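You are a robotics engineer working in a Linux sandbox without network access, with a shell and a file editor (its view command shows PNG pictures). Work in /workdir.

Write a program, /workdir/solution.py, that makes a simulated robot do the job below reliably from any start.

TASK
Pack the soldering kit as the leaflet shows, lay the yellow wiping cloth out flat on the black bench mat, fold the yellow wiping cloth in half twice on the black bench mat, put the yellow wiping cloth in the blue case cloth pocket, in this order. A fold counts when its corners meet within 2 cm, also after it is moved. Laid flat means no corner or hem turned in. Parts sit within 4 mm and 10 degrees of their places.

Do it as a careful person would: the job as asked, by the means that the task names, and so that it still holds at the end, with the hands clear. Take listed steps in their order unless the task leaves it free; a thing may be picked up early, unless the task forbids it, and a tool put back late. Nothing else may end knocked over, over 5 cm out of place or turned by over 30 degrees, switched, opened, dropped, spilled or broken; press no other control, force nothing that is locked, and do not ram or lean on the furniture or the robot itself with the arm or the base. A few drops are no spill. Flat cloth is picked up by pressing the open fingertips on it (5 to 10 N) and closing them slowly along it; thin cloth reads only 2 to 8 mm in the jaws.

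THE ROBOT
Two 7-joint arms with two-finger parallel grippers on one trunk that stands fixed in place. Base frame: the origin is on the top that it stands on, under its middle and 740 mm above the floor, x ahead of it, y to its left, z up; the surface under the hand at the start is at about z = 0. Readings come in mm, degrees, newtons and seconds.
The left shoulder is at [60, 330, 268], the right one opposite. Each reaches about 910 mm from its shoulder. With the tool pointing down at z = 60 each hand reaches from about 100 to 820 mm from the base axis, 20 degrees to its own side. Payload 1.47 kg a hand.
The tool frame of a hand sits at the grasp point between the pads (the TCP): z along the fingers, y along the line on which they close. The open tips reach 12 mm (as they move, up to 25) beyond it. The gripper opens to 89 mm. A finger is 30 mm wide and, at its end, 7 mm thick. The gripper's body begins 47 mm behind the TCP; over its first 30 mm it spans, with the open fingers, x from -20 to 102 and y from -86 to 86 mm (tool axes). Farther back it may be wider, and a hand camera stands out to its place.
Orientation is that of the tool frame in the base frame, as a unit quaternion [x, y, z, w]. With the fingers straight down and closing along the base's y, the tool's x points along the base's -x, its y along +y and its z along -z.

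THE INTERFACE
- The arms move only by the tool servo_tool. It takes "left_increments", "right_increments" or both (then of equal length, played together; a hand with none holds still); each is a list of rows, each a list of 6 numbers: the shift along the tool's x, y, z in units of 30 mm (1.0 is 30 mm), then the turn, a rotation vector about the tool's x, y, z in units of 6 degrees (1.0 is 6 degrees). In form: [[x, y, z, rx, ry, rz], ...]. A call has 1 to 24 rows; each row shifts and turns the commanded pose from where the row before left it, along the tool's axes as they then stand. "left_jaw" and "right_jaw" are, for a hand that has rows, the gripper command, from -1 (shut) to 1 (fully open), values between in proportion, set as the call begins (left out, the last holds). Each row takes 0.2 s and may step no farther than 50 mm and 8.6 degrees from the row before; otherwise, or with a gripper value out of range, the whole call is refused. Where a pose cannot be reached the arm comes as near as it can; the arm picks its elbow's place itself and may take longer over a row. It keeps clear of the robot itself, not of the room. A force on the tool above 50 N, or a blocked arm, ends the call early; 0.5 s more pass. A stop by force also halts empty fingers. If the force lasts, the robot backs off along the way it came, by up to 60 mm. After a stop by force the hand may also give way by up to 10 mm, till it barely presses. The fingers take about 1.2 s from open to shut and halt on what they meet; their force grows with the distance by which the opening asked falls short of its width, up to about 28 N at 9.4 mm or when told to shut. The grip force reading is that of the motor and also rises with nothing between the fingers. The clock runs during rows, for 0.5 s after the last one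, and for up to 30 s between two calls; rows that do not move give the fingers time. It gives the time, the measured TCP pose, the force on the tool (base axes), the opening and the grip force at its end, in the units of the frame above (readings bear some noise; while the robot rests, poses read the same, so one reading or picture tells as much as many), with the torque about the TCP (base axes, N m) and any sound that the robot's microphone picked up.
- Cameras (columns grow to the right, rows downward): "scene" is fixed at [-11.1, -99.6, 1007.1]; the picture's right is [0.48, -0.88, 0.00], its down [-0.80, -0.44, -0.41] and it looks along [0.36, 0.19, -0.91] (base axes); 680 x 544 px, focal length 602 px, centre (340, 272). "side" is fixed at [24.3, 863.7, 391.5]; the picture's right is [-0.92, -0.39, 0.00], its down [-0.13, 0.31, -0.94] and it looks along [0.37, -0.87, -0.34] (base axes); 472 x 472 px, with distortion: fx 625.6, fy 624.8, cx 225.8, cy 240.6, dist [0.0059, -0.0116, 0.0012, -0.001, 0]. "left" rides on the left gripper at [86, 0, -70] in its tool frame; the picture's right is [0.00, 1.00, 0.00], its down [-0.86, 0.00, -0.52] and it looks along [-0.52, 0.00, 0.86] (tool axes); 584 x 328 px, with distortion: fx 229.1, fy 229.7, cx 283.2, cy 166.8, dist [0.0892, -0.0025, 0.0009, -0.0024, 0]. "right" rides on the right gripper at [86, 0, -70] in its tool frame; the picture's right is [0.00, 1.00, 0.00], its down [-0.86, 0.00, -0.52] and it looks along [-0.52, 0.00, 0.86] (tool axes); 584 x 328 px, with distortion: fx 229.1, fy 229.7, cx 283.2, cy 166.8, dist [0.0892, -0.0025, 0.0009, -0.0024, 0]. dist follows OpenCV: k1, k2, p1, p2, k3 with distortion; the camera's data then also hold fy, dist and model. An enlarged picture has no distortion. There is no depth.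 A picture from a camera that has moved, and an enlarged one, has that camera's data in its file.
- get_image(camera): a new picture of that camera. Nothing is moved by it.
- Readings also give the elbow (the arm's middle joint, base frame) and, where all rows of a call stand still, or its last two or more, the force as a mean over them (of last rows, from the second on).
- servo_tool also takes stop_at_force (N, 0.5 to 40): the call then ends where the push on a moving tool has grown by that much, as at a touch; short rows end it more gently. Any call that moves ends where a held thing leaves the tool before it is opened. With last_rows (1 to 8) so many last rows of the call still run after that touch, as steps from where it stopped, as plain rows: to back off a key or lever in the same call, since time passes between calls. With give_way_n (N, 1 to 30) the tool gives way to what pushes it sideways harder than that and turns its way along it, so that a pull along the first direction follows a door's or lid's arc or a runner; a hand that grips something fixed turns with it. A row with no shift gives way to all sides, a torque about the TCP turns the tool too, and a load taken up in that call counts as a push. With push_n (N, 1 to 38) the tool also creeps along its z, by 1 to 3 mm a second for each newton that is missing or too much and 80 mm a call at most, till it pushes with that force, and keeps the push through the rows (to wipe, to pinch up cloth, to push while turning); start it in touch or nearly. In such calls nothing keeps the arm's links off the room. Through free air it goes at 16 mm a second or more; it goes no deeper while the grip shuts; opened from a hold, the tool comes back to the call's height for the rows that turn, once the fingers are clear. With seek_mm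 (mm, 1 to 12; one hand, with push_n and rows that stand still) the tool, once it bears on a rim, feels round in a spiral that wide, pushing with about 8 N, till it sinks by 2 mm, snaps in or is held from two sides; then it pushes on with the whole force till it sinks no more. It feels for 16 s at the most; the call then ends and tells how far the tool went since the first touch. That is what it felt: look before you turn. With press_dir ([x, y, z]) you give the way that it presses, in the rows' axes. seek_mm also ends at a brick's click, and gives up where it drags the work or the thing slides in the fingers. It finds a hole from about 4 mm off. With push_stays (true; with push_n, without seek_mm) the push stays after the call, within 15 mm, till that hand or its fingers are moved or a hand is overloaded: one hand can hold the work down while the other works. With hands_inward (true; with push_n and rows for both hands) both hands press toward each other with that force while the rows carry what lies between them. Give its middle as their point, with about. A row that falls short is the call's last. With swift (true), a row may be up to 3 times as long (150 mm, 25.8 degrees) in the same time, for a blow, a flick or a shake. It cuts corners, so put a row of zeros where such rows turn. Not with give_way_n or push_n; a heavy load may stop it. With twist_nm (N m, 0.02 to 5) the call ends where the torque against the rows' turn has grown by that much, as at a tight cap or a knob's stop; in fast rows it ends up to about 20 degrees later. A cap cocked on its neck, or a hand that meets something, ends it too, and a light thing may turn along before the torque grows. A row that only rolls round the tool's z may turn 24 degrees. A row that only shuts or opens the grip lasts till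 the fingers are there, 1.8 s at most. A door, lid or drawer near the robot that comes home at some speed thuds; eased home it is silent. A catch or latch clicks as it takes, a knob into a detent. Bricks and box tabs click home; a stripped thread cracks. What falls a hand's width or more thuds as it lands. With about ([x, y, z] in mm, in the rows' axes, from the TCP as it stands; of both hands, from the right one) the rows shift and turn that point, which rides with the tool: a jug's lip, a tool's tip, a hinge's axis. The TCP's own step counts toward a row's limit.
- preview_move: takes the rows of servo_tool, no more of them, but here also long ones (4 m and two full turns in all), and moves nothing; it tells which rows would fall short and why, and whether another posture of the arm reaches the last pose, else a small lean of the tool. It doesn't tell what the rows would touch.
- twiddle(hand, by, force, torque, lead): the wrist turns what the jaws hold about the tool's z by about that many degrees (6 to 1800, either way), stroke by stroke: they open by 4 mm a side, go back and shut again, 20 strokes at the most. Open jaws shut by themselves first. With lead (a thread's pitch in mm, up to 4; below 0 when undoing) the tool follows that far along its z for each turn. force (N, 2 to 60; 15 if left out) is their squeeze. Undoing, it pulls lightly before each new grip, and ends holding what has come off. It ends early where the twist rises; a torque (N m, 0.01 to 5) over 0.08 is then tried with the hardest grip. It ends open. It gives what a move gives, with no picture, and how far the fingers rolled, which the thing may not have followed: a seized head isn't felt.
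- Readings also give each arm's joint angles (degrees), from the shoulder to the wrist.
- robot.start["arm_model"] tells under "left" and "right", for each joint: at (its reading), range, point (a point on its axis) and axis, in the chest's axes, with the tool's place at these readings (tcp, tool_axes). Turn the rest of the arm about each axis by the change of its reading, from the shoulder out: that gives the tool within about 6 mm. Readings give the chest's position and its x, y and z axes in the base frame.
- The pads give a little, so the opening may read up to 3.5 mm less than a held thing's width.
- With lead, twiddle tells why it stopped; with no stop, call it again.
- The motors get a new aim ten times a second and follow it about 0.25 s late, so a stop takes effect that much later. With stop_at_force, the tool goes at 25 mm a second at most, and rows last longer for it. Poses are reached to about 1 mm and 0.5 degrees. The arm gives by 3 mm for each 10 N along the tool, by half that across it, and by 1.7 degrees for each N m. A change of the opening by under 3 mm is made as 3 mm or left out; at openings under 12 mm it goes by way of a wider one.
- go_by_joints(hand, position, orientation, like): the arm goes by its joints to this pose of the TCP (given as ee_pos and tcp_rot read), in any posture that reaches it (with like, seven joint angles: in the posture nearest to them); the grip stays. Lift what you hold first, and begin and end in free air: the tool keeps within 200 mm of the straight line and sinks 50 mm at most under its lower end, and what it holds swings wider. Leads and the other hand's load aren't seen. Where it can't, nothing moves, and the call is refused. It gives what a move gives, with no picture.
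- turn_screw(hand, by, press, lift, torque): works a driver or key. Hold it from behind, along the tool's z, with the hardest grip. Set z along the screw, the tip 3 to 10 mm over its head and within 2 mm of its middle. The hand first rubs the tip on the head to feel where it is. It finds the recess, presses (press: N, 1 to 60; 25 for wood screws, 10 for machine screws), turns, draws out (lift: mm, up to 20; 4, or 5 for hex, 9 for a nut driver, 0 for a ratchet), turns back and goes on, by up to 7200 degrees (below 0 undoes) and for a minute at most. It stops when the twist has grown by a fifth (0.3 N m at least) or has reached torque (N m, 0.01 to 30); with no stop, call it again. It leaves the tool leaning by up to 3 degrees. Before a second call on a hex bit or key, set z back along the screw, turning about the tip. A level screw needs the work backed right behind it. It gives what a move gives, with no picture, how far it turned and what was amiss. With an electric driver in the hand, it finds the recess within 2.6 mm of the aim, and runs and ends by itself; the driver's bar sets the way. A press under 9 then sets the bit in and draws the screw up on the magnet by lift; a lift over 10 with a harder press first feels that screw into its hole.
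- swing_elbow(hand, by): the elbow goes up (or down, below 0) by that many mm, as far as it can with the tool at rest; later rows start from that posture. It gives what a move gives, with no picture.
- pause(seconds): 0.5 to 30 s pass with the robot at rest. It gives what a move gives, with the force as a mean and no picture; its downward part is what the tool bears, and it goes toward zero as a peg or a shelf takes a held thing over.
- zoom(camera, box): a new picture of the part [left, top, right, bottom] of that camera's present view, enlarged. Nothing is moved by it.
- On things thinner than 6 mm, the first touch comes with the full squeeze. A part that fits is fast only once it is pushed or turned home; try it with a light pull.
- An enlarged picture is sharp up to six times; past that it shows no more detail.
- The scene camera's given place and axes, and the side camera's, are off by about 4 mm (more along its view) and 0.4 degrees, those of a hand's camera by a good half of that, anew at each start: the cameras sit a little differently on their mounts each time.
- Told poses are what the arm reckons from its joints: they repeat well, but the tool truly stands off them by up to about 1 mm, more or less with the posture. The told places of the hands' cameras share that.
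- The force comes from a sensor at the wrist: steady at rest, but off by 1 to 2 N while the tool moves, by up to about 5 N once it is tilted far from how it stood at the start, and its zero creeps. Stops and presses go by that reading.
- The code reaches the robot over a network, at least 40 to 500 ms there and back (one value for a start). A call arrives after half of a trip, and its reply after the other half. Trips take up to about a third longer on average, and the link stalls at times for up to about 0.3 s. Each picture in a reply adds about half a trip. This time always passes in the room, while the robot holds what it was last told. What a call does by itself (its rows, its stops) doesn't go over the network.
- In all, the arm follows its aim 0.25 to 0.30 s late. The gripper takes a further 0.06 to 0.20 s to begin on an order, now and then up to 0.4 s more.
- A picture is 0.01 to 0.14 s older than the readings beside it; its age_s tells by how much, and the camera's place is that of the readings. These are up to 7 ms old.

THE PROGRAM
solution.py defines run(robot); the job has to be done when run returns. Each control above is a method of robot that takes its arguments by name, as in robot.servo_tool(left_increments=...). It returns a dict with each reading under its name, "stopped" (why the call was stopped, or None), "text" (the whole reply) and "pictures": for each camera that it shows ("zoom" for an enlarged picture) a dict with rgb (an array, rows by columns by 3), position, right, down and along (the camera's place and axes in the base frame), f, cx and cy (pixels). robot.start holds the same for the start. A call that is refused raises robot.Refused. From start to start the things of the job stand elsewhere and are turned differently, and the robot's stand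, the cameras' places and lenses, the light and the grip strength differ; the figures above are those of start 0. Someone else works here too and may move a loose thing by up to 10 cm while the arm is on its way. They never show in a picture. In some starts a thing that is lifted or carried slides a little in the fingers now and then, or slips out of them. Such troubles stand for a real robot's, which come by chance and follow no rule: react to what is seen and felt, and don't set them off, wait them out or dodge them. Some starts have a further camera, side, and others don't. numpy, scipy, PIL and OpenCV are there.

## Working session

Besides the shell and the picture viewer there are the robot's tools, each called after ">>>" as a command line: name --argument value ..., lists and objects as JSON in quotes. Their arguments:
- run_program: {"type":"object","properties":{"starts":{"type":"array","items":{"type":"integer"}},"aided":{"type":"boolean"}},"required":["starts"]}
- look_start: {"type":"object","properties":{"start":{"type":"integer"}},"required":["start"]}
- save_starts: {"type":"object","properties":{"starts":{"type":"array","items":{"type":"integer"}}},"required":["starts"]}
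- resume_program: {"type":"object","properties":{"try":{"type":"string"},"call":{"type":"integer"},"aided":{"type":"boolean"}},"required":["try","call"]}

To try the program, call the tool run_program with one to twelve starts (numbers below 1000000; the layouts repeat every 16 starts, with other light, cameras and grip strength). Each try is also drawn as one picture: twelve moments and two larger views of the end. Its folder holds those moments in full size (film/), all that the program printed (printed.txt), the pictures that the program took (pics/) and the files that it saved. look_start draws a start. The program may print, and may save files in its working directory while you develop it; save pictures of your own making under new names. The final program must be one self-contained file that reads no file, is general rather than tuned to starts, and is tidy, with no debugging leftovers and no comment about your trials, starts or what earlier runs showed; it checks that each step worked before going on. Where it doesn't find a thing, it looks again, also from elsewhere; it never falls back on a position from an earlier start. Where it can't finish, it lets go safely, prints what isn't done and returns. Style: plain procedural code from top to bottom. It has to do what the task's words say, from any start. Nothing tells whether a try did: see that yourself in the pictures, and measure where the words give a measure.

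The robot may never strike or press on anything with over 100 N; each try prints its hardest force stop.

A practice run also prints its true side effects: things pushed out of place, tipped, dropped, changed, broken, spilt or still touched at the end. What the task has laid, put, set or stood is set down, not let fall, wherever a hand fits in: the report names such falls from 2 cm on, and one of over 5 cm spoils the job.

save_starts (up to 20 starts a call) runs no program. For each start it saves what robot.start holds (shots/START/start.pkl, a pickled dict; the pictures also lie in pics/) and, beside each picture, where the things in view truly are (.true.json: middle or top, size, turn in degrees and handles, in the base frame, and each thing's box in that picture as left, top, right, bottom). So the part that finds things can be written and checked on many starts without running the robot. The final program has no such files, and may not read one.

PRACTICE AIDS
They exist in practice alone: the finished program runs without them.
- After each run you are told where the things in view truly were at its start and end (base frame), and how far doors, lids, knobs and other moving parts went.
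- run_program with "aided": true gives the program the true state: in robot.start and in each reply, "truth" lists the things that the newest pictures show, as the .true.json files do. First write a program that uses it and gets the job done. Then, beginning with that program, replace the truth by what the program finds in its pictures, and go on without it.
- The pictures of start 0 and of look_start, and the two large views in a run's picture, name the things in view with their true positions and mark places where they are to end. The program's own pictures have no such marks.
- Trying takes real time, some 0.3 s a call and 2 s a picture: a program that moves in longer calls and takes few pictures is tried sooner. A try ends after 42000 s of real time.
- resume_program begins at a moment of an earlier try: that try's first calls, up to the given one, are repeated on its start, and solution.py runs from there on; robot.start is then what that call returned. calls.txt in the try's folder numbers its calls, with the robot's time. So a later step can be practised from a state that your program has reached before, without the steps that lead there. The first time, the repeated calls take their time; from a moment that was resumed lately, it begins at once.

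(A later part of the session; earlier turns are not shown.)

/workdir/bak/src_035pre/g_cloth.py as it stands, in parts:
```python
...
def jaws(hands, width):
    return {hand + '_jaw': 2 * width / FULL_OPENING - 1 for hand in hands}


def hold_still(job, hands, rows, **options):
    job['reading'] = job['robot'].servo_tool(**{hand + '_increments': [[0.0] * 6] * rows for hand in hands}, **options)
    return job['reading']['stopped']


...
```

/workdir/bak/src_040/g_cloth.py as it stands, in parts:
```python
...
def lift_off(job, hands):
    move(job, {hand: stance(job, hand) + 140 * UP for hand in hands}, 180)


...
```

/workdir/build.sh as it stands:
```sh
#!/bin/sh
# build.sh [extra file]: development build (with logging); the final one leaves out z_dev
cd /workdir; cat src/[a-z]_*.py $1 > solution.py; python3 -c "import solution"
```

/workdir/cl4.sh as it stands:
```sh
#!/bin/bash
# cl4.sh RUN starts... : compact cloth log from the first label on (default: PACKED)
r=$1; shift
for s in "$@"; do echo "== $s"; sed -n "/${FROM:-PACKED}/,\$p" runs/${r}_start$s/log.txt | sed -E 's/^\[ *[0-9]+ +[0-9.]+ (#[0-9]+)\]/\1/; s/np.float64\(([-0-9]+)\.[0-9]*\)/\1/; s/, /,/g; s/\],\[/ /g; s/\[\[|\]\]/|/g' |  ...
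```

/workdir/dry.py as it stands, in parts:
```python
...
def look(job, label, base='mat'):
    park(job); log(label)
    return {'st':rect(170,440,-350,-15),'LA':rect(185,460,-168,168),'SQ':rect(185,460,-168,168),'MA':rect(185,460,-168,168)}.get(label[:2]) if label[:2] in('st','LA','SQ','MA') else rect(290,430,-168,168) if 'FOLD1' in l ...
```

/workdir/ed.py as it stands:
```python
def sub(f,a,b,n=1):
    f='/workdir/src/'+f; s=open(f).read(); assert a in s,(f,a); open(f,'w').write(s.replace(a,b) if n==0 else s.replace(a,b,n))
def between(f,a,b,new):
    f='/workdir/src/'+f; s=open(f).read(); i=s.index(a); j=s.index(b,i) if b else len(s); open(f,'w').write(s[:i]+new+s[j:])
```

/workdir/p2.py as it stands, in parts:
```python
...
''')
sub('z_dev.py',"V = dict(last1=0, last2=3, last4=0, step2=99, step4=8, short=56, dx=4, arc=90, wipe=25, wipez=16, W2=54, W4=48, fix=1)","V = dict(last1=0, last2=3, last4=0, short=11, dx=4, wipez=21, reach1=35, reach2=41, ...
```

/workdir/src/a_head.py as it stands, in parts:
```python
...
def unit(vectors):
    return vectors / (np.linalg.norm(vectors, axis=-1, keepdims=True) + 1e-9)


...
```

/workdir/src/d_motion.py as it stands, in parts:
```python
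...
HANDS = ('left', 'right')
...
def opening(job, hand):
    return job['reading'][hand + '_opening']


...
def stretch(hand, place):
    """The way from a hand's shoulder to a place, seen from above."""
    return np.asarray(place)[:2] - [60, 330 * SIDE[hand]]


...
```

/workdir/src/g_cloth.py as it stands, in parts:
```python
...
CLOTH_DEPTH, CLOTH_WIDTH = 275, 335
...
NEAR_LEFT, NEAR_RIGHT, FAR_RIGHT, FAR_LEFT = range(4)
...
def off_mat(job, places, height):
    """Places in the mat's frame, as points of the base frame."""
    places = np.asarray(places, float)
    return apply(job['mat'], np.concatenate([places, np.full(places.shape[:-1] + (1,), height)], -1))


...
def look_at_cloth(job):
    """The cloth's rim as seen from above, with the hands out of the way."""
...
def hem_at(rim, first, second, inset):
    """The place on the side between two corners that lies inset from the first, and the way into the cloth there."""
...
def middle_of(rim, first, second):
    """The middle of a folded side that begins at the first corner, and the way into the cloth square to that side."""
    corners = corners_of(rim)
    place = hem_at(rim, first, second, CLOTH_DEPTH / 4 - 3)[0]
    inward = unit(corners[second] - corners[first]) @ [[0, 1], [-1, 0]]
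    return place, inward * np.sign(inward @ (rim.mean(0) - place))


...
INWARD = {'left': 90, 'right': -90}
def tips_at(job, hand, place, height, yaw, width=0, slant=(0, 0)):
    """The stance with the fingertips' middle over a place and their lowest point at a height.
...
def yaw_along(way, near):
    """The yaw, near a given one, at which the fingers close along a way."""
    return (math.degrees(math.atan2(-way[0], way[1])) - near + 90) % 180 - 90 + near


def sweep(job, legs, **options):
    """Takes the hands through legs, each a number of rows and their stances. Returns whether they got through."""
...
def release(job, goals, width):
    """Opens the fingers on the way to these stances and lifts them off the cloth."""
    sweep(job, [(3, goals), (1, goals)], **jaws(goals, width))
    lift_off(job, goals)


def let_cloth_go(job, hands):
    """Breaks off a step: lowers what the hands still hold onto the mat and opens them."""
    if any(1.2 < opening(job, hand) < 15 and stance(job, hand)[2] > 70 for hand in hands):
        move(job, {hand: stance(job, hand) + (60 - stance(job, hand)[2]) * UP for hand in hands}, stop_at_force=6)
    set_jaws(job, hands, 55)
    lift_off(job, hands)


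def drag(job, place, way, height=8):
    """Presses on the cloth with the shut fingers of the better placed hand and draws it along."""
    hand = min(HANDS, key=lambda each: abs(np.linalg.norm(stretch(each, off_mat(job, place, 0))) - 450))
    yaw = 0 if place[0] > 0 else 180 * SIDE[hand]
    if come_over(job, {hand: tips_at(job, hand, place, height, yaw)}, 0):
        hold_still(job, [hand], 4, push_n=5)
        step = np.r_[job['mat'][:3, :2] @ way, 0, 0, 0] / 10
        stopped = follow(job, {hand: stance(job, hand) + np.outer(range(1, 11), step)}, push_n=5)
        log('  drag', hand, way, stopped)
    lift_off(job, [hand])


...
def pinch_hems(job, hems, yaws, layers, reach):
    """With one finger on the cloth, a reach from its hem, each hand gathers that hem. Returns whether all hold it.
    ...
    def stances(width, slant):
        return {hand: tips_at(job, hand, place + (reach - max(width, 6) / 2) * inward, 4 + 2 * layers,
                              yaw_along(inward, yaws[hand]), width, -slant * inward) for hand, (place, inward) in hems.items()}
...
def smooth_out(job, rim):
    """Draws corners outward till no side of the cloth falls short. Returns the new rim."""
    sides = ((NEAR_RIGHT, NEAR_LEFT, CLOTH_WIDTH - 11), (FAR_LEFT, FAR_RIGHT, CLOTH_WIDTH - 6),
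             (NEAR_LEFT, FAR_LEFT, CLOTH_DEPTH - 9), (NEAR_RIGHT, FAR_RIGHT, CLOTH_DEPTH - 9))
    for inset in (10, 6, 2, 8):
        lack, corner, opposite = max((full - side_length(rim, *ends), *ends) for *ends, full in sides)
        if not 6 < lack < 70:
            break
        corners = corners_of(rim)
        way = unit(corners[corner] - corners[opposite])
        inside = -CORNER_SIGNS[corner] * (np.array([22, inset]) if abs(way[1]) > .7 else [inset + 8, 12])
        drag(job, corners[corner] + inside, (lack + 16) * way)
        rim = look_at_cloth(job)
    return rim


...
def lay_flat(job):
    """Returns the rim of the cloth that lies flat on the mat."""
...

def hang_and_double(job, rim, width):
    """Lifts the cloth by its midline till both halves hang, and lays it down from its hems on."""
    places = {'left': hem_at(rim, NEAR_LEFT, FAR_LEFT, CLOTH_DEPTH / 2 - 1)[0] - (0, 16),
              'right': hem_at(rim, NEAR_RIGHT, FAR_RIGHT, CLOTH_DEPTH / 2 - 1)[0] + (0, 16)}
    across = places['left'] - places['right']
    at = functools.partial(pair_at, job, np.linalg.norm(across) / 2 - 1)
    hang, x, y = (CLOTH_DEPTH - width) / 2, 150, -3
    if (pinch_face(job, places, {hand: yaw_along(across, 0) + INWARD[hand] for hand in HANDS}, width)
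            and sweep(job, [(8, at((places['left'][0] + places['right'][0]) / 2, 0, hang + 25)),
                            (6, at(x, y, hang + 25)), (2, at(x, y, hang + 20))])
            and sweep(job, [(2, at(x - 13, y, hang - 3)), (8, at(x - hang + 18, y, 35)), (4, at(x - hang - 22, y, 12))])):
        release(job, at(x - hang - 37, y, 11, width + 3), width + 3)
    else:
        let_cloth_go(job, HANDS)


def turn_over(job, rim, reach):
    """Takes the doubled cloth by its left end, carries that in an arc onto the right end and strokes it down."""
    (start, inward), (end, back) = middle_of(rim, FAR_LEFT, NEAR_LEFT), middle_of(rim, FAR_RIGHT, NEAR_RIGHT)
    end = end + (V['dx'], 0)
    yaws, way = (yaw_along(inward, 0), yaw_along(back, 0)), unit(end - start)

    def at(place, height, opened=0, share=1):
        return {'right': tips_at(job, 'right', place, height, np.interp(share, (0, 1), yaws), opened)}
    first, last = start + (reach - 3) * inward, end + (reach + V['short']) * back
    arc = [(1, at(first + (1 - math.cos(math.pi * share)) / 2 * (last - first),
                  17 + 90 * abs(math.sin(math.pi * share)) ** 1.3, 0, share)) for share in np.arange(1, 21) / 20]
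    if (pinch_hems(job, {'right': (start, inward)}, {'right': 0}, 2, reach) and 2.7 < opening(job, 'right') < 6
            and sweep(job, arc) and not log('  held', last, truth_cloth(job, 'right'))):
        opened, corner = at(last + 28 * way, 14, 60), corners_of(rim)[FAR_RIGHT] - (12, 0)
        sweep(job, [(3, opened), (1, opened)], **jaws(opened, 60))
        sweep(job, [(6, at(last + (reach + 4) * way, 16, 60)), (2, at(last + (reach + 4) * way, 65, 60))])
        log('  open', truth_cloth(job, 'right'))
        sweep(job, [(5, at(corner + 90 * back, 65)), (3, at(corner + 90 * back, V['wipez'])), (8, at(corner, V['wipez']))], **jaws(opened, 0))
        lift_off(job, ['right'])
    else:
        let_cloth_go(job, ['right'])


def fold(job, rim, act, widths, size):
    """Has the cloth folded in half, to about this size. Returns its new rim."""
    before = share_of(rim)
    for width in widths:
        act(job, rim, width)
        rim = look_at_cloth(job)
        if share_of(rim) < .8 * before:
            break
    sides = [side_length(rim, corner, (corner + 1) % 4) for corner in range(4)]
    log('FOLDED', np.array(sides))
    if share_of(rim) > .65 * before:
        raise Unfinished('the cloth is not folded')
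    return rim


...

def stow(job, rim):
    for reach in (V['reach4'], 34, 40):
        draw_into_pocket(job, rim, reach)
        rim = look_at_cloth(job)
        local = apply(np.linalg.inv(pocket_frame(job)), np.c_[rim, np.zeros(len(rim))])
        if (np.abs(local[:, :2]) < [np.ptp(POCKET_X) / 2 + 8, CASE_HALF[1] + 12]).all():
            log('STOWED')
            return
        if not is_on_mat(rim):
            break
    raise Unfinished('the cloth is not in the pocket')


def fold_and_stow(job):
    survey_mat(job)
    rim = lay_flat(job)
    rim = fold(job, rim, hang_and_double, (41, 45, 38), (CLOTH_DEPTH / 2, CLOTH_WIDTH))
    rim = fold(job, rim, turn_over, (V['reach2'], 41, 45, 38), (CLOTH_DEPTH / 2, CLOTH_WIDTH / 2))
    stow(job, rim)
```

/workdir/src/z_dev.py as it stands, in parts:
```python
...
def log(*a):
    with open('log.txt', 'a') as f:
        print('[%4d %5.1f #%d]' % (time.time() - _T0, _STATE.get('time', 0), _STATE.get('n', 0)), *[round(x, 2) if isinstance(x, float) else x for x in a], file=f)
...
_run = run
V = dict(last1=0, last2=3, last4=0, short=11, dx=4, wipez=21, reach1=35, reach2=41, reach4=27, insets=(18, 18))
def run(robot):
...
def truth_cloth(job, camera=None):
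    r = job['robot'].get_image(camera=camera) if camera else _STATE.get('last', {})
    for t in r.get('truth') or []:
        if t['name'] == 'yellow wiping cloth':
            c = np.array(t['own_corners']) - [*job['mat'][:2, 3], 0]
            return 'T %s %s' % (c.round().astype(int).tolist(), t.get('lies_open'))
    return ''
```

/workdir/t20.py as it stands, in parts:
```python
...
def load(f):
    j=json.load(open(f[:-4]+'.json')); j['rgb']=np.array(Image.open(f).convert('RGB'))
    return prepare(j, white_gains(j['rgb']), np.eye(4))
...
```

```bash
cd /workdir && cp -r src bak/src_041 && cat src/a_head.py | sed -n 1,146p
```

```text
"""Packs the soldering kit, lays the wiping cloth flat, folds it twice and stows it.

Lengths are in mm and angles in degrees. A thing's pose is a 4 x 4 matrix. A hand's
stance is (x, y, z, yaw, tilt, roll): at zero the fingers point down and the hand camera
is on the robot's side; a positive tilt raises the camera.
"""
import functools
import itertools
import math

import cv2
import numpy as np
from scipy.ndimage import gaussian_filter1d, map_coordinates
from scipy.optimize import least_squares
from scipy.spatial import KDTree
from scipy.spatial.transform import Rotation


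# ---------------------------------------------------------------- geometry

def turn(axis, degrees):
    return Rotation.from_euler(axis, degrees, degrees=True).as_matrix()


def frame(place=(0, 0, 0), rotation=np.eye(3)):
    pose = np.eye(4)
    pose[:3, :3], pose[:3, 3] = rotation, place
    return pose


def apply(pose, points):
    return np.asarray(points, float) @ pose[:3, :3].T + pose[:3, 3]


def nudge(steps):
    """The pose for a small shift and rotation vector, or the poses for rows of them."""
    poses = np.zeros(steps.shape[:-1] + (4, 4)) + np.eye(4)
    poses[..., :3, :3] = Rotation.from_rotvec(steps[..., 3:], degrees=True).as_matrix()
    poses[..., :3, 3] = steps[..., :3]
    return poses


def heading(pose):
    return math.degrees(math.atan2(pose[1, 0], pose[0, 0]))


def unit(vectors):
    return vectors / (np.linalg.norm(vectors, axis=-1, keepdims=True) + 1e-9)


def lattice(*axes):
    return np.stack(np.meshgrid(*axes, indexing='ij'), -1).reshape(-1, len(axes)).astype(float)


def lathe(*rings):
    """Vertices of a round body from its (height, radius) rings."""
    a = np.linspace(0, 2 * np.pi, 32, endpoint=False)
    return np.vstack([np.c_[r * np.cos(a), r * np.sin(a), 0 * a + z] for z, r in rings])


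def brick(x, y, z):
    """Vertices of a box that stands on the origin."""
    return lattice([-x / 2, x / 2], [-y / 2, y / 2], [0, z])


def block_around(pose, half, height):
    return apply(pose, brick(2 * half[0], 2 * half[1], height))


# ---------------------------------------------------------------- the things of the job

# Each part: its coloured convex pieces, its size, its recess in the case and the height
# on it that the fingertips reach down to. They are listed in the leaflet's order.
PARTS = {
    'gel bottle': dict(
        pieces=[('blue', lathe((62, 11), (75, 11), (76, 10))),
                ('white', lathe((0, 15.7), (1, 16.5), (57, 16.5), (62, 11.5)))],
        size=(33, 33, 76), recess=(-30.2, 12.9, 18.2), tips=40),
    'gas can': dict(
        pieces=[('orange', lathe((0, 18.8), (1, 19.7), (84, 19.7), (90, 14))),
                ('black', lathe((90, 12.4), (105, 12.4), (106, 11.4)))],
        size=(40, 40, 106), recess=(-30.2, 73.9, 21.3), tips=55),
    'red brush': dict(
        pieces=[('red', lathe((0, 9.7), (2, 11.2), (69, 11.2), (72, 9))), ('steel', lathe((96, 8.2), (120, 8.2)))],
        size=(22, 22, 120), recess=(-30.2, -38.1, 12.2), tips=40),
    'blue brush': dict(
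        pieces=[('blue', lathe((0, 9.7), (2, 11.2), (69, 11.2), (72, 9))), ('steel', lathe((96, 10.4), (120, 10.4)))],
        size=(22, 22, 120), recess=(-30.2, -82, 12.2), tips=40),
    'tape spool': dict(
        pieces=[('white', lathe((22, 20.8), (23.2, 20.8), (24, 20))), ('red', lathe((2, 20.4), (22, 20.4))),
                ('black', lathe((24, 11.4)))],
        size=(41, 41, 24), recess=(-92.2, -73, 22.1), tips=12),
    'solder reel': dict(
        pieces=[('green', lathe((39, 23.3), (41, 23.3), (42, 22.3))), ('green', lathe((0, 23.2), (3, 23.2)))],
        size=(47, 47, 42), recess=(-92.2, -4.1, 24.7), tips=18),
    'flux tin': dict(
        pieces=[('ochre', lathe((23, 26.2), (30, 26.2), (31, 25.2)))],
        size=(52, 52, 31), recess=(-92.2, 69.8, 27.4), tips=15),
    'olive box': dict(
        pieces=[('tan', brick(31.6, 55.6, 27.8))],
        size=(32, 56, 28), recess=(-149.1, -55, 17.5, 29.5), tips=14),
    'abrasive block': dict(
        pieces=[('brown', brick(31.4, 77.4, 25.7))],
        size=(32, 78, 26), recess=(-149.1, 47.8, 17.5, 40.5), tips=13),
}
BRUSH_HANDLE = 72
CASE_HALF = (180, 110)
CASE_WALL = 4
CASE_RIM = 38
CASE_FLOOR = 4
HIGH_FOAM, LOW_FOAM = 36, 18
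HIGH_FOAM_X = (-57.4, -3.4)
MAT_HALF = (167.5, 190)
MAT_TOP = 2

# Each colour's hue and its tolerance.
COLOURS = {'orange': (26, 10), 'red': (2, 13), 'brown': (10, 13), 'tan': (36, 11), 'ochre': (42, 9),
           'yellow': (48, 11), 'green': (140, 28), 'blue': (218, 20)}


def is_round(name):
    return len(PARTS[name]['recess']) == 3


def is_brush(name):
    return name.endswith('brush')


def is_lying(pose):
    return abs(pose[2, 2]) < .5


def foam_top(name):
    return HIGH_FOAM if PARTS[name]['recess'][0] > HIGH_FOAM_X[0] else LOW_FOAM


def seat(name, case):
    """The pose of a part when it sits in its recess."""
    return case @ frame((*PARTS[name]['recess'][:2], CASE_FLOOR))


def hull_of(name):
    """Vertices of the plain solid that encloses a part."""
    x, y, z = PARTS[name]['size']
    return lathe((0, x / 2), (z, x / 2)) if is_round(name) else brick(x, y, z)
```

```bash
cd /workdir && cat src/d_motion.py
```

```text
# ---------------------------------------------------------------- moving the hands

HANDS = ('left', 'right')
SIDE = {'left': 1, 'right': -1}
DOWN = np.diag([-1.0, 1, -1])
FULL_OPENING = 89
FINGER_HALF = 15
WRIST = 267
REST_JOINTS = [33, -42, -52, 112, -32, 96, -163]
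UP = np.array([0, 0, 1.0, 0, 0, 0])


class Unfinished(Exception):
    """A step can't be done; the text tells what is left."""


def other(hand):
    return 'right' if hand == 'left' else 'left'


def pose_of(stance):
    x, y, z, yaw, tilt, roll = stance
    return frame((x, y, z), turn('ZXY', (yaw, roll, tilt)) @ DOWN)


def stance_of(pose, hand):
    """The stance for a tool pose, with the yaw within the range of that hand's wrist."""
    (_, xy, _), (_, yy, _), (zx, zy, zz) = pose[:3, :3] @ DOWN
    yaw, tilt, roll = np.degrees(np.arctan2([-xy, -zx, zy], [yy, zz, math.hypot(zx, zz)]))
    yaw = SIDE[hand] * ((SIDE[hand] * yaw + 70) % 360 - 70)
    return np.r_[pose[:3, 3], yaw, tilt, roll]


def tool(job, hand):
    reading = job['reading']
    return frame(reading[hand + '_ee_pos'], Rotation.from_quat(reading[hand + '_tcp_rot']).as_matrix())


def stance(job, hand):
    return stance_of(tool(job, hand), hand)


def opening(job, hand):
    return job['reading'][hand + '_opening']


def tip_reach(width):
    """How far the fingertips reach beyond the TCP at an opening."""
    return math.sqrt(55 ** 2 - (width / 2 - 9) ** 2) - 30


def rows_through(stances):
    poses = [pose_of(each) for each in stances]
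    steps = [np.linalg.inv(a) @ b for a, b in zip(poses, poses[1:])]
    return [[*map(float, step[:3, 3] / 30), *map(float, Rotation.from_matrix(step[:3, :3]).as_rotvec(degrees=True) / 6)]
            for step in steps]


def follow(job, paths, **options):
    """Plays each hand's stances, one a row. Returns why it was stopped, or None."""
    rows = {hand: rows_through([stance(job, hand), *path]) for hand, path in paths.items()}
    for first in range(0, max(map(len, rows.values())), 24):
        calls = {hand + '_increments': each[first:first + 24] for hand, each in rows.items()}
        job['reading'] = job['robot'].servo_tool(**calls, **options)
        if job['reading']['stopped']:
            return job['reading']['stopped']
    return None


def move(job, goals, speed=150, **options):
    """Takes each hand straight to its stance, easing in and out."""
    starts = {hand: stance(job, hand) for hand in goals}
    spans = [np.abs(goals[hand] - starts[hand]) for hand in goals]
    count = math.ceil(max(max(np.linalg.norm(span[:3]) / (speed * .2), span[3:].sum() / 6.5) for span in spans) + .01)
    if 'stop_at_force' in options or count < 3:
        shares = np.arange(1, count + 1) / count
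    else:
        pace = np.r_[.3, .7, np.ones(count - 2), .7, .3]
        shares = np.cumsum(pace) / pace.sum()
    return follow(job, {hand: starts[hand] + np.outer(shares, goals[hand] - starts[hand]) for hand in goals}, **options)


def jaws(hands, width):
    """The options of a call that send these hands' fingers to an opening."""
    return {hand + '_jaw': float(np.clip(2 * width / FULL_OPENING - 1, -1, 1)) for hand in hands}


def hold_still(job, hands, rows, **options):
    job['reading'] = job['robot'].servo_tool(**{hand + '_increments': [[0.0] * 6] * rows for hand in hands}, **options)


def set_jaws(job, hands, width):
    hold_still(job, hands, 1, **jaws(hands, width))


def lift_off(job, hands):
    move(job, {hand: stance(job, hand) + 140 * UP for hand in hands}, 180)


def hindrance(job, hand, stances):
    """None if the arm can follow these stances from where it is, else 'end' or 'way'."""
    path = [stance(job, hand)]
    for goal in stances:
        count = math.ceil(np.abs(goal - path[-1])[3:].sum() / 70 + .01)
        path += list(np.linspace(path[-1], goal, count + 1)[1:])
    try:
        text = job['robot'].preview_move(**{hand + '_increments': rows_through(path)[:24]})['text']
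    except job['robot'].Refused:
        return 'way'
    if 'fall short' not in text:
        return None
    log('   cannot', hand, [list(map(int, each)) for each in stances[-2:]], text[:200])
    return 'end' if 'no clear posture' in text else 'way'


def first_in_reach(job, hand, ways, before=(), after=()):
    """The first of these ways that the arm can follow, or None."""
    for way in ways:
        reason = hindrance(job, hand, [*before, *way, *after])
        if reason != 'way':
            return None if reason else way
    return None


# ---------------------------------------------------------------- keeping clear

def hand_boxes(width):
    """The gripper, its camera and the wrist as (low, high) corners in the tool frame."""
    half, tip = width / 2, tip_reach(width)
    fingers = [[(-FINGER_HALF, half, tip - 25), (FINGER_HALF, half + 9, tip)],
               [(-FINGER_HALF, half, tip - 48), (FINGER_HALF, half + 15, tip - 25)],
               [(-FINGER_HALF, half, -85), (FINGER_HALF, half + 41, tip - 48)]]
    mirrored = [[(low[0], -high[1], low[2]), (high[0], -low[1], high[2])] for low, high in fingers]
    body = [[(-20, -55, -80), (20, 55, -47)], [(-38, -58, -150), (38, 58, -80)], [(-55, -55, -300), (55, 55, -150)],
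            [(68, -18, -100), (102, 18, -50)], [(30, -10, -135), (80, 10, -80)]]
    return np.array(fingers + mirrored + body, float)


def box_corners(boxes):
    return np.array([lattice(*box.T) for box in boxes])


def surface(name):
    """Points all over a part, in its own frame."""
    x, y, z = PARTS[name]['size']
    heights = np.linspace(0, z, int(z // 10) + 2)
    if is_round(name):
        return np.vstack([lathe(*[(h, x / 2) for h in heights])[::2], lathe((z, x / 5))[::8]])
    return lattice(np.linspace(-x / 2, x / 2, 5), np.linspace(-y / 2, y / 2, 10), heights)


def case_surface():
    points = lattice(np.linspace(-CASE_HALF[0], CASE_HALF[0], 37), np.linspace(-CASE_HALF[1], CASE_HALF[1], 23), [0])
    points[:, 2] = case_height(points)
    return points


def case_height(points):
    """The height of the case's foam, walls or pocket floor at places in its own frame."""
    x, y = points[..., 0], points[..., 1]
    pocket = (x > HIGH_FOAM_X[1] + 4) & (x < CASE_HALF[0] - CASE_WALL) & (np.abs(y) < CASE_HALF[1] - CASE_WALL)
    return np.select([pocket, x > HIGH_FOAM_X[0] - 4], [CASE_FLOOR, CASE_RIM], LOW_FOAM + CASE_RIM - HIGH_FOAM)


def leaflet_surface():
    """The space of the leaflet, which leans back from the mat's far edge, in the mat's frame."""
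    points = lattice([0], np.arange(-230, 221, 15), np.arange(0, 271, 15))
    points[:, 0] = MAT_HALF[0] + 5 + .48 * points[:, 2]
    return points


def obstacles(job, but=None):
    clouds = [job['cloth']]
    if job['case'] is not None:
        clouds += [apply(job['case'], case_surface()), apply(job['mat'], leaflet_surface())]
    return np.vstack(clouds + [apply(pose, surface(name)) for name, pose in job['parts'].items() if name != but])


def gap(pose, boxes, points):
    """The least distance of boxes that ride with the tool from the points and the bench."""
    local = (points - pose[:3, 3]) @ pose[:3, :3]
    local = local[(np.abs(local - [0, 0, -100]) < [150, 130, 240]).all(1)]
    outside = np.maximum(np.maximum(boxes[:, :1] - local, local - boxes[:, 1:]), 0)
    middles, halves = boxes.mean(1), np.ptp(boxes, axis=1) / 2
    lowest = (apply(pose, middles)[:, 2] - halves @ np.abs(pose[2, :3])).min() - MAT_TOP
    return min(np.linalg.norm(outside, axis=2).min(initial=50), lowest)


def route(start, goal, boxes, points, via=None):
    """The lowest clear way up, across and down from one stance to another."""
    for height in np.arange(max(start[2], goal[2]), 400, 12):
        corners = [np.r_[each[:2], height, each[3:]] for each in (start, goal)]
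        if via is not None:
            corners.insert(1, np.r_[via, height, (start[3:] + goal[3:]) / 2])
        legs = [np.linspace(a, b, int(np.abs(b - a).sum() / 25) + 2) for a, b in zip(corners, corners[1:])]
        if all(gap(pose_of(each), boxes, points) > 12 for each in np.vstack(legs)):
            break
    return corners + [goal]


def stretch(hand, place):
    """The way from a hand's shoulder to a place, seen from above."""
    return np.asarray(place)[:2] - [60, 330 * SIDE[hand]]


def wrist_way(hand, each):
    return stretch(hand, apply(pose_of(each), [0, 0, -WRIST]))


def round_shoulder(hand, start, goal):
    """A via that keeps the wrist off its own shoulder, or None if the straight way does."""
    shares = np.linspace(0, 1, 11)[:, None]
    ways = np.array([wrist_way(hand, each) for each in start + shares * (goal - start)])
    radii = np.linalg.norm(ways, axis=1)
    if radii.min() > min(215, radii[0] - 8, radii[-1] - 8):
        return None
    return (start[:2] + goal[:2]) / 2 + unit(ways[5]) * max(250 - radii[5], 20)


def routes(hand, start, goal, boxes, points, vias=()):
    """Routes in order of preference: low and short ones first, then ones that bend away from the arm's foot."""
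    def cost(way):
        return way[0][2] + .2 * np.linalg.norm(np.diff(np.array(way)[:, :2], axis=0), axis=1).sum()
    ways = [route(start, goal, boxes, points, via) for via in (round_shoulder(hand, start, goal), *vias)]
    ways = [way for way in ways if way is ways[0] or all(round_shoulder(hand, *leg) is None for leg in zip(way, way[1:]))]
    yield from sorted(ways, key=cost)[:2]
    middle = (start[:2] + goal[:2]) / 2
    for shift in ((70, -30), (130, -90)):
        yield route(start, goal, boxes, points, middle + np.array(shift) * [1, SIDE[hand]])


def arrived(job, goals):
    return all(np.abs(stance(job, hand) - goal).max() < 5 for hand, goal in goals.items())


def settle(job, goals):
    """Makes up for what the arms gave way by, if nothing pushes on them now. Returns whether the hands are there."""
    free = all(np.linalg.norm(job['reading'][hand + '_force']) < 5 for hand in goals)
    if free and not arrived(job, goals) and all(np.abs(stance(job, hand) - goal).max() < 16 for hand, goal in goals.items()):
        move(job, goals)
    return arrived(job, goals)


def go_along(job, hand, stances, speed=200):
    """Returns whether the hand got to each of the stances in turn."""
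    for goal in stances:
        if np.abs(goal - stance(job, hand)).max() > 2:
            if move(job, {hand: goal}, speed) or not settle(job, {hand: goal}):
                log('  OFF', job['reading']['stopped'], stance(job, hand), goal)
                return False
    return True


def travel(job, hand, goal):
    """Takes an empty hand to a stance by a clear route. Returns whether it got there."""
    goal = np.array(goal, float)
    ways = routes(hand, stance(job, hand), goal, hand_boxes(opening(job, hand)), obstacles(job))
    return go_along(job, hand, next(ways))


def parking(hand):
    return np.array([330, 590 * SIDE[hand], 370, 30 * SIDE[hand], 0, 0], float)


def park(job, hands=HANDS):
    """Raises the hands and takes them out to the sides, clear of the work and of the cameras."""
    for hand in hands:
        here = stance(job, hand)
        if here[2] < 250:
            travel(job, hand, np.r_[np.clip(here[0], 300, 400), here[1], 260, here[3], 0, 0])
    goals = {hand: parking(hand) for hand in hands if np.abs(stance(job, hand) - parking(hand)).max() > 10}
    if goals:
        move(job, goals, 220)
    for hand in hands:
        if np.abs(np.subtract(job['reading'][hand + '_joint angles'], REST_JOINTS)).max() > 40:
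            rest = pose_of(parking(hand))
            log('  rewinding', hand, job['reading'][hand + '_joint angles'])
            try:
                job['reading'] = job['robot'].go_by_joints(
                    hand=hand, position=rest[:3, 3].tolist(), like=REST_JOINTS,
                    orientation=Rotation.from_matrix(rest[:3, :3]).as_quat().tolist())
            except job['robot'].Refused as refusal:
                log('  refused', refusal)
                continue
```

```bash
cd /workdir && for s in 1 87 122 22 139 191 35 69 105 52 156 174; do echo "== $s $(grep -o "'reach2': [0-9]*, 'reach4': [0-9]*" runs/041_start$s/log.txt)"; FROM=FOLDED ./cl4.sh 041 $s | grep -e pressed -e shut -e lifted -e ' in T' -e FOLDED| sed -E 's/^#[0-9]+ +//; s/FOLDED.*/|||/' | tr '\n' ' ' | sed -E 's/pressed/P/g; s/shut [0-9]//g'; echo; done
```

```text
== 1 'reach2': 37, 'reach4': 22
||| P [(5.4,[-0.05,0.11,0.05])]  [(5.5,28.4)] ||| P [(-0.1,[-0.08,0.06,-0.01])]  [(3.6,27.7)] lifted T |153,-142,22 117,-162,3 147,-165,3 149,-158,19| 0.26 in T |162,266,23 130,243,5 159,244,5 156,255,18| 0.25 
== 87 'reach2': 45, 'reach4': 22
||| P [(5.1,[0.17,0.09,0.02])]  [(5.9,15.7)] ||| P [(0.5,[0.03,0.0,-0.01])]  [(5.1,28.4)] lifted T |142,-150,23 122,-165,3 135,-171,3 142,-158,6| 0.26 in T |168,268,22 148,246,5 157,239,5 166,259,5| 0.26 
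== 122 'reach2': 41, 'reach4': 22
||| P [(7.3,[0.01,-0.09,0.04])]  [(8.0,28.4)] ||| P [(0.6,[-0.02,-0.08,0.0])]  [(5.7,28.0)] lifted T |135,-153,14 132,-158,3 136,-169,3 110,-156,7| 0.25 in T |168,262,18 158,249,5 164,242,5 143,258,9| 0.25 
== 22 'reach2': 41, 'reach4': 27
||| P [(5.9,[0.01,-0.02,0.03])]  [(10.6,26.6)] P [(6.0,[0.06,-0.13,0.03])]  [(4.0,26.8)] ||| P [(1.8,[0.05,0.07,0.0])]  [(11.2,26.9)] lifted T |148,-149,14 133,-156,3 136,-170,3 133,-175,5| 0.25 in T |171,276,16 156,270,5 162,262,6 160,260,9| 0.23 
== 139 'reach2': 45, 'reach4': 27
||| P [(7.0,[0.1,0.01,0.05])]  [(8.5,26.7)] ||| P [(0.3,[-0.05,0.11,-0.03])]  [(4.1,27.5)] lifted T |143,-137,25 134,-156,3 136,-168,3 123,-156,18| 0.26 in T |167,274,20 155,244,5 159,238,5 147,258,20| 0.26 
== 191 'reach2': 45, 'reach4': 27
||| P [(7.2,[0.05,0.11,-0.01])]  [(10.3,24.7)] P [(6.5,[0.06,0.09,0.02])]  [(8.4,26.3)] ||| P [(0.2,[-0.04,0.06,-0.03])]  [(3.1,27.0)] lifted T |137,-171,25 133,-158,3 136,-168,5 126,-192,3| 0.24 in T |150,248,24 145,259,5 147,257,7 139,233,5| 0.23 
== 35 'reach2': 45, 'reach4': 32
||| P [(4.8,[0.07,-0.07,0.02])]  [(6.6,20.3)] ||| P [(1.0,[0.07,-0.08,0.02])]  [(3.5,27.4)] lifted T |163,-138,14 119,-164,3 150,-165,3 151,-164,7| 0.25 in T |182,293,10 143,255,6 177,265,5 174,269,10| 0.25 
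== 69 'reach2': 41, 'reach4': 32
||| P [(7.0,[0.08,0.08,0.04])]  [(3.1,20.0)] ||| P [(0.2,[-0.04,-0.07,0.03])]  [(4.1,20.0)] lifted T |136,-149,24 134,-157,3 139,-164,3 135,-152,17| 0.24 in T |165,279,21 158,263,5 164,262,5 161,276,15| 0.23 
== 105 'reach2': 37, 'reach4': 32
||| P [(4.6,[-0.02,-0.04,0.04])]  [(7.1,23.4)] ||| P [(-0.3,[0.01,0.05,0.0])]  [(3.6,27.4)] lifted T |140,-144,27 132,-157,3 136,-163,4 107,-150,7| 0.24 in T |163,276,12 157,260,5 160,259,7 130,274,8| 0.24 
== 52 'reach2': 37, 'reach4': 27
||| P [(6.0,[0.04,0.05,0.01])]  [(8.3,27.9)] P [(4.2,[0.01,0.01,0.03])]  [(3.6,22.2)] ||| P [(0.7,[-0.02,-0.02,0.0])]  [(11.2,27.9)] lifted T |125,-178,15 118,-163,3 108,-175,3 98,-175,17| 0.24 in T |174,258,23 169,252,5 160,247,6 145,252,20| 0.25 
== 156 'reach2': 37, 'reach4': 32
||| P [(5.2,[-0.01,0.0,0.05])]  [(8.4,27.7)] P [(6.7,[-0.04,0.1,0.05])]  [(8.7,24.8)] P [(5.8,[0.02,0.05,0.04])]  [(8.1,23.2)] ||| P [(0.2,[-0.06,-0.18,0.03])]  [(10.5,27.9)] lifted T |150,-165,14 134,-162,3 140,-170,4 139,-181,14| 0.23 in T |173,260,18 154,257,5 159,256,5 163,252,15| 0.23 
== 174 'reach2': 41, 'reach4': 22
||| P [(5.1,[-0.01,-0.01,0.03])]  [(6.6,18.4)] ||| P [(0.5,[0.04,0.0,0.0])]  [(5.2,28.0)] lifted T |141,-151,5 131,-161,3 135,-171,3 80,-143,6| 0.25 in T |171,262,12 159,248,5 161,240,6 107,268,7| 0.26 
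```

```bash
cd /workdir && for s in 8 49 68 90 99 149 175 183; do echo "== $s $(grep -o "V {.*" runs/040_start$s/log.txt | cut -c1-170)"; FROM=FOLDED ./cl4.sh 040 $s | grep -e pressed -e shut -e step -e FOLDED| sed -E 's/^#[0-9]+ +//; s/FOLDED.*/|||/' | tr '\n' ' ' | sed -E 's/pressed/P/g; s/shut [0-9]//g'; echo; done; sed -n '/^def pinch_hems/,/^def pinch_face/p' bak/src_040/g_cloth.py; grep -n "push_n" runs/041_start69/spy.txt | tail -n 2 | cut -c1-900
```

```text
== 8 V {'last1': 0, 'last2': 3, 'last4': 0, 'step2': 99, 'step4': 8, 'short': 56, 'dx': 4, 'arc': 90, 'wipe': 25, 'wipez': 16, 'W2': 54, 'W4': 40, 'fix': 1}
||| P [-5] ||| P [-10] 
== 49 V {'last1': 0, 'last2': 0, 'last4': 0, 'step2': 10, 'step4': 8, 'short': 56, 'dx': 4, 'arc': 90, 'wipe': 25, 'wipez': 16, 'W2': 54, 'W4': 40, 'fix': 2}
||| P [-6] ||| P [-9] 
== 68 V {'last1': 0, 'last2': 3, 'last4': 0, 'step2': 99, 'step4': 8, 'short': 56, 'dx': 4, 'arc': 90, 'wipe': 25, 'wipez': 16, 'W2': 54, 'W4': 48, 'fix': 1}
||| P [-6] P [-6] P [-6] ||| P [-9] 
== 90 V {'last1': 0, 'last2': 0, 'last4': 0, 'step2': 10, 'step4': 8, 'short': 56, 'dx': 4, 'arc': 90, 'wipe': 25, 'wipez': 16, 'W2': 54, 'W4': 56, 'fix': 1}
||| P [-6] ||| P [-9] 
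== 99 V {'last1': 0, 'last2': 3, 'last4': 0, 'step2': 99, 'step4': 8, 'short': 56, 'dx': 4, 'arc': 90, 'wipe': 25, 'wipez': 16, 'W2': 54, 'W4': 40, 'fix': 1}
||| P [-6] ||| P [-9] 
== 149 V {'last1': 0, 'last2': 0, 'last4': 0, 'step2': 10, 'step4': 8, 'short': 56, 'dx': 4, 'arc': 90, 'wipe': 25, 'wipez': 16, 'W2': 54, 'W4': 40, 'fix': 2}
||| P [-6] P [-6] ||| P [-9] 
== 175 V {'last1': 0, 'last2': 3, 'last4': 0, 'step2': 99, 'step4': 8, 'short': 56, 'dx': 4, 'arc': 90, 'wipe': 25, 'wipez': 16, 'W2': 54, 'W4': 48, 'fix': 1}
||| P [-6] ||| P [-9] 
== 183 V {'last1': 0, 'last2': 0, 'last4': 0, 'step2': 10, 'step4': 8, 'short': 56, 'dx': 4, 'arc': 90, 'wipe': 25, 'wipez': 16, 'W2': 54, 'W4': 56, 'fix': 1}
||| P [-6] ||| P [-9] 
def pinch_hems(job, hems, yaws, layers, widths):
    """With one finger on the cloth and one beside it, each hand gathers a hem. Returns whether all hold it.

    The fingers close through these widths and then shut; the hand leans more and more, so that both keep down.
    """
    def stances(width):
        slant = math.degrees(math.atan((LAYER * layers - .4) / ((width or widths[-1]) + 7))) + (not width) * V['last%d' % layers]
        inside = widths[0] - 3.5 - .7 * layers - max(width, 6) / 2
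        return {hand: tips_at(job, hand, place + inside * inward, 4 + 2 * layers, yaw_along(inward, yaws[hand]), width, -slant * inward)
                for hand, (place, inward) in hems.items()}
    if not come_over(job, stances(widths[0]), widths[0]):
        return False
    hold_still(job, hems, 3, push_n=8)
    depths = {hand: (stance(job, hand) - goal) * UP for hand, goal in stances(widths[0]).items()}
    log('  pressed', [each[2] for each in depths.values()])
    for before, width in zip(widths, (*widths[1:], 0)):
        goals = {hand: goal + depths[hand] for hand, goal in stances(width).items()}
        if len(widths) == 1:
            goals = {hand: np.r_[goal[:2], stance(job, hand)[2], goal[3:]] for hand, goal in goals.items()}
        paths = {hand: np.linspace(stance(job, hand), goal, min(4, 2 + (before - width) // 16))[1:] for hand, goal in goals.items()}
        if follow(job, paths, push_n=8, **jaws(hems, width)):
            log('  STOP in pinch', width, {hand: (stance(job, hand) - goals[hand], opening(job, hand)) for hand in hems})
    return lift_pinch(job, hems)


def pinch_face(job, places, yaws, width):
327:#327 servo_tool real 14.9 sim 526.9 {'left_increments': 3, 'push_n': 8} time: 526.9 | left_ee_pos: [408.1, -158.0, 29.6] | left_tcp_rot: [0.998, 0.029, 0.004, 0.059] | left_force: [-0.4, 0.2, 0.2] | left_mean force: [-0.43, 0.0, 0.16] | left_ft_torque: [-0.04, -0.07, 0.03] | left_opening: 39.6 | left_grasp_force: 0.1 | left_joint angles: [76.7, 39.7, -26.2, 101.3, 31.4, 40.1, 36.1] | left_elbow: [134.0, 118.0, 463.0] | right_ee_pos: [330.0, -590.4, 370.1] | right_tcp_rot: [0.259, 0.966, -0.001, -0.001] | right_force: [0.0, -0.2, -0.3] | right_mean force: [0.04, -0.25, -0.29] | right_ft_torque: [0.04, 0.02, 0.03] | right_opening: 0.0 | right_grasp_force: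 16.4 | right_joint angles: [33.4, -41.0, -50.9, 110.8, -30.9, 96.9, -163.5] | right_elbow: [-57.0, -455.9, 511.0] | left joints allow a turn about the tool's z of: [260.0, -150.0] | chest position: [-0.1, 0.1, 268.0] | chest axes: [[1
328:#328 servo_tool real 32.0 sim 528.2 {'left_increments': 3, 'push_n': 8, 'left_jaw': -1.0} time: 528.2 | left_ee_pos: [412.4, -175.1, 31.7] | left_tcp_rot: [0.998, 0.034, 0.006, 0.062] | left_force: [2.8, -0.2, 5.5] | left_ft_torque: [-0.06, -0.16, 0.03] | left_opening: 4.1 | left_grasp_force: 20.0 | left_joint angles: [76.5, 41.8, -26.0, 97.3, 31.1, 41.4, 38.2] | left_elbow: [136.0, 110.8, 455.0] | right_ee_pos: [330.0, -590.4, 370.1] | right_tcp_rot: [0.259, 0.966, -0.001, -0.001] | right_force: [0.1, -0.3, -0.2] | right_ft_torque: [0.06, 0.02, 0.03] | right_opening: 0.0 | right_grasp_force: 16.3 | right_joint angles: [33.4, -41.0, -50.9, 110.8, -30.9, 96.9, -163.5] | right_elbow: [-57.0, -455.9, 511.0] | left joints allow a turn about the tool's z of: [260.0, -150.0] | chest position: [-0.1, 0.1, 268.0] | chest axes: [[1.0, 0.0, 0.0001], [0.0, 1.0, 0.0], [-0.0001, 0.0, 1.0]]
```

```bash
cd /workdir && cat > /tmp/p.py <<'EOF'
from ed import *
g='g_cloth.py'
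sub(g,'''def drag(job, place, way, height=8):
    """Presses on the cloth with the shut fingers of the better placed hand and draws it along."""
    hand = min(HANDS, key=lambda each: abs(np.linalg.norm(stretch(each, off_mat(job, place, 0))) - 450))
''','''def better_hand(job, place):
    return min(HANDS, key=lambda hand: abs(np.linalg.norm(stretch(hand, off_mat(job, place, 0))) - 450))


def drag(job, place, way, height=8):
    """Presses on the cloth with the shut fingers of the better placed hand and draws it along."""
    hand = better_hand(job, place)
''')
sub(g,'''place + (reach - max(width, 6) / 2) * inward, 4 + 2 * layers,''','''place + (reach - max(width, 6) / 2) * inward, 5 + layers,''')
sub(g,'''    hold_still(job, hems, 3, push_n=8)
''','''    hold_still(job, hems, 2 + layers, push_n=8)
''')
sub(g,'''CLOTH_WIDTH - 11), (FAR_LEFT''','''CLOTH_WIDTH - 6), (FAR_LEFT''')
sub(g,'''def hang_and_double(job, rim, width):''','''def stiffen_corner(job, rim):
    """Pinches a light ridge into the near left corner, which keeps it from curling up in the second fold."""
    place, inward = hem_at(rim, NEAR_LEFT, NEAR_RIGHT, V['along'])
    hand = better_hand(job, place)
    for reach in (35, 31):
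        if pinch_hems(job, {hand: (place, inward)}, INWARD, 1, reach):
            yaw = yaw_along(inward, INWARD[hand])
            sweep(job, [(2, {hand: tips_at(job, hand, place + (reach - 8) * inward, 20, yaw)})])
            release(job, {hand: tips_at(job, hand, place + 12 * inward, 20, yaw, 56)}, 56)
            break
        let_cloth_go(job, [hand])
    return look_at_cloth(job)


def hang_and_double(job, rim, width):''')
sub(g,'''hem_at(rim, NEAR_LEFT, FAR_LEFT, CLOTH_DEPTH / 2 - 1)[0] - (0, 16),''','''hem_at(rim, FAR_LEFT, NEAR_LEFT, CLOTH_DEPTH / 2 - 1)[0] - (0, V['in1']),''')
sub(g,'''CLOTH_DEPTH / 2 - 1)[0] + (0, 16)}''','''CLOTH_DEPTH / 2 - 1)[0] + (0, V['in1'])}''')
between(g,'def turn_over(','def fold(job','''def ends_of(rim):
    return middle_of(rim, FAR_LEFT, NEAR_LEFT), middle_of(rim, FAR_RIGHT, NEAR_RIGHT)


def turn_over(job, rim, reach, length):
    """Takes the doubled cloth by its left end, carries that in an arc onto the right end and strokes it down.

    What the cloth lacks of its length lies gathered at that end already.
    """
    (start, inward), (end, back) = ends_of(rim)
    gathered = np.clip(length - np.linalg.norm(end - start), 0, 30)
    reach = max(reach - gathered, 28)
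    log('  length', length, gathered, reach)
    end = end + (V['dx'], 0)
    yaws, way = (yaw_along(inward, 0), yaw_along(back, 0)), unit(end - start)

    def at(place, height, opened=0, share=1):
        return {'right': tips_at(job, 'right', place, height, np.interp(share, (0, 1), yaws), opened)}
    first, last = start + (reach - 3) * inward, end + (reach + gathered + V['short']) * back
    arc = [(1, at(first + (1 - math.cos(math.pi * share)) / 2 * (last - first),
                  17 + 90 * abs(math.sin(math.pi * share)) ** 1.3, 0, share)) for share in np.arange(1, 21) / 20]
    if (pinch_hems(job, {'right': (start, inward)}, {'right': 0}, 2, reach) and 2.7 < opening(job, 'right') < 6
            and sweep(job, arc) and not log('  held', last, truth_cloth(job, 'right'))):
        opened = at(last + 28 * way, 14, 60)
        sweep(job, [(3, opened), (1, opened)], **jaws(opened, 60))
        log('  open', truth_cloth(job, 'right'))
        sweep(job, [(6, at(last + (reach + gathered + 6) * way, 16, 60))])
        lift_off(job, ['right'])
    else:
        let_cloth_go(job, ['right'])


''')
between(g,'''    rim = lay_flat(job)
    rim = fold(''','''    stow(job, rim)''','''    rim = stiffen_corner(job, lay_flat(job))
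    rim = fold(job, rim, hang_and_double, (41, 45, 38), (CLOTH_DEPTH / 2, CLOTH_WIDTH))
    (start, _), (end, _) = ends_of(rim)
    act = functools.partial(turn_over, length=np.linalg.norm(end - start))
    rim = fold(job, rim, act, (V['reach2'], 43, 47, 40), (CLOTH_DEPTH / 2, CLOTH_WIDTH / 2))
''')
sub('z_dev.py',"V = dict(last1=0, last2=3, last4=0, short=11, dx=4, wipez=21, reach1=35, reach2=41, reach4=27, insets=(18, 18))","V = dict(last1=0, last2=3, last4=0, short=10, dx=-6, reach1=35, reach2=46, reach4=27, insets=(60, 18), along=18, in1=19)")
EOF
cat ed.py; python3 /tmp/p.py; cat > /tmp/e.py <<'EOF'
VARIANTS = [dict(in1=i, reach2=b, reach4=c, last4=d) for i, b, c, d in [
    (19, 32, 20, 0), (24, 46, 20, 8), (19, 46, 27, 0), (24, 32, 27, 8),
    (19, 32, 35, 0), (24, 46, 35, 8), (24, 46, 20, 0), (19, 32, 20, 8),
    (24, 32, 27, 0), (19, 46, 27, 8), (24, 32, 35, 0), (19, 46, 35, 8)]]
EOF
./build.sh /tmp/e.py && sed -n '/^def turn_over/,/^def fold_and_stow/p' src/g_cloth.py | grep -n "^def" ; tail -n 12 src/g_cloth.py; timeout 550 python3 mock.py 14; grep -c Traceback /tmp/mock/x_start14/log.txt; tail -n 4 /tmp/mock/x_start14/log.txt | cut -c1-150
```

```text
def sub(f,a,b,n=1):
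    f='/workdir/src/'+f; s=open(f).read(); assert a in s,(f,a); open(f,'w').write(s.replace(a,b) if n==0 else s.replace(a,b,n))
def between(f,a,b,new):
    f='/workdir/src/'+f; s=open(f).read(); i=s.index(a); j=s.index(b,i) if b else len(s); open(f,'w').write(s[:i]+new+s[j:])
1:def turn_over(job, rim, reach, length):
29:def fold(job, rim, act, widths, size):
44:def pocket_frame(job):
49:def draw_into_pocket(job, rim, reach):
67:def stow(job, rim):
80:def fold_and_stow(job):
            break
    raise Unfinished('the cloth is not in the pocket')


def fold_and_stow(job):
    survey_mat(job)
    rim = stiffen_corner(job, lay_flat(job))
    rim = fold(job, rim, hang_and_double, (41, 45, 38), (CLOTH_DEPTH / 2, CLOTH_WIDTH))
    (start, _), (end, _) = ends_of(rim)
    act = functools.partial(turn_over, length=np.linalg.norm(end - start))
    rim = fold(job, rim, act, (V['reach2'], 43, 47, 40), (CLOTH_DEPTH / 2, CLOTH_WIDTH / 2))
    stow(job, rim)
14 ok, sim 506
1
    def fake(job): look(job); return rims.pop(0)
                                     ~~~~~~~~^^^
IndexError: pop from empty list
```

```bash
cd /workdir && grep -n -B6 -A8 "def fake" mock.py | cut -c1-220
```

```text
31-    def go_by_joints(s, **k): return s.reply()
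32-for n in map(int, sys.argv[1:]):
33-    d = '/tmp/mock/x_start%d' % n; os.makedirs(d, exist_ok=True); os.chdir(d)
34-    for f in glob.glob('*.txt'): os.remove(f)
35-    g = {}; exec(compile(open('/workdir/solution.py').read(), 'solution.py', 'exec'), g)
36-    rims = pickle.load(open('/workdir/v/rims.pkl', 'rb')); look = g['look_at_cloth']
37:    def fake(job): look(job); return rims.pop(0)
38-    g['look_at_cloth'] = fake
39-    for f, r in (('is_packed', True),): g[f] = lambda *a, f=g[f], r=r: (f(*a), r)[1]
40-    g['track_case'] = lambda job, *a, f=g['track_case']: (f(job, *a), job['case'])[1]
41-    take = g['take']; g['take'] = lambda job, c, a=None: (take(job, c, a), take(job, 'scene'))[1]
42-    g['calibrate'] = lambda *a: None
43-    m = Mock(n % 16); g['run'](m); print(n, 'ok, sim', round(m.r['time']))
```

```bash
cd /workdir && python3 - <<'EOF'
s=open('mock.py').read()
s=s.replace("def fake(job): look(job); return rims.pop(0)","""last = [None]
    def fake(job):
        look(job)
        if sys._getframe(1).f_code.co_name in ('stiffen_corner', 'smooth_out') or not rims: return last[0]
        last[0] = rims.pop(0); return last[0]""")
open('mock.py','w').write(s)
import pickle,cv2,numpy as np
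print([round(cv2.contourArea(r.astype(np.float32))/275/335,2) for r in pickle.load(open('v/rims.pkl','rb'))])
EOF
timeout 550 python3 mock.py 14; grep -c Traceback /tmp/mock/x_start14/log.txt; sed -n '/PACKED/,$p' /tmp/mock/x_start14/log.txt | grep -v -e rewinding -e '\] cloth' | cut -c1-110 | head -n 50
```

```text
[0.64, 0.78, 0.99, 1.0, 0.51, 0.27, 0.23, 0.27]
Not done: the cloth is not in the pocket
14 ok, sim 578
0
[  19 277.8 #340] PACKED
[  19 297.4 #356] mat [324.8  -1.9] [327.2   3.7] -0.01 0.6 0.6
[  20 307.6 #367]   drag right (-8, np.float64(117.7845827684992)) None
[  20 323.5 #381]   pressed [(0.0, [0.0, 0.0, 0.0]), (0.0, [0.0, 0.0, 0.0])]
[  20 326.0 #384]   shut 2 [(3.0, 0.1), (3.0, 0.0)]
[  20 326.9 #385]   pinched 0 [(3.0, 0.1), (3.0, 0.0)]
[  20 359.5 #406]   drag left [ -0.7 -22.8] None
[  20 383.5 #423]   drag left [ -0.7 -22.8] None
[  21 407.5 #440]   drag left [ -0.7 -22.8] None
[  21 431.5 #457]   drag left [ -0.7 -22.8] None
[  21 442.4 #467]   corners [85.4 94.5 94.6 94.6]
[  21 451.1 #472]   pressed [(0.0, [0.0, 0.0, 0.0])]
[  21 453.6 #475]   shut 1 [(3.0, 0.0)]
[  21 454.5 #476]   pinched 0 [(3.0, 0.0)]
[  21 475.3 #495]   shut 2 [(3.0, 0.1), (3.0, 0.0)]
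[  21 476.2 #496]   pinched 0 [(3.0, 0.1), (3.0, 0.0)]
[  21 502.1 #516]   shut 2 [(3.0, 0.1), (3.0, 0.0)]
[  21 503.0 #517]   pinched 0 [(3.0, 0.1), (3.0, 0.0)]
[  22 519.1 #529] FOLDED [338.  134.  344.  134.1]
[  22 519.1 #529]   length 339.79 0.0 32.0
[  22 528.0 #534]   pressed [(0.0, [0.0, 0.0, 0.0])]
[  22 530.5 #537]   shut 1 [(3.0, 0.0)]
[  22 531.4 #538]   pinched 0 [(3.0, 0.0)]
[  22 535.9 #540]   held [  34.6 -121. ] T [[-112, -140, 16], [-135, -324, 1], [137, -354, 1], [148, -125, 3]]
[  22 537.2 #542]   open T [[-112, -140, 16], [-135, -324, 1], [137, -354, 1], [148, -125, 3]] 0.64
[  22 545.2 #551] FOLDED [170.8 126.3 181.2 144. ]
[  22 556.4 #557]   pressed [(0.0, [0.0, 0.0, 0.0])]
[  22 558.9 #560]   shut 1 [(3.0, 0.1)]
[  22 559.8 #561]   pinched 0 [(3.0, 0.1)]
[  22 559.8 #562]   lifted T [[-112, -140, 16], [-135, -324, 1], [137, -354, 1], [148, -125, 3]] 0.64
[  22 567.0 #565]   in T [[-112, -140, 16], [-135, -324, 1], [137, -354, 1], [148, -125, 3]] 0.64
[  22 577.6 #576] NOT DONE the cloth is not in the pocket
```

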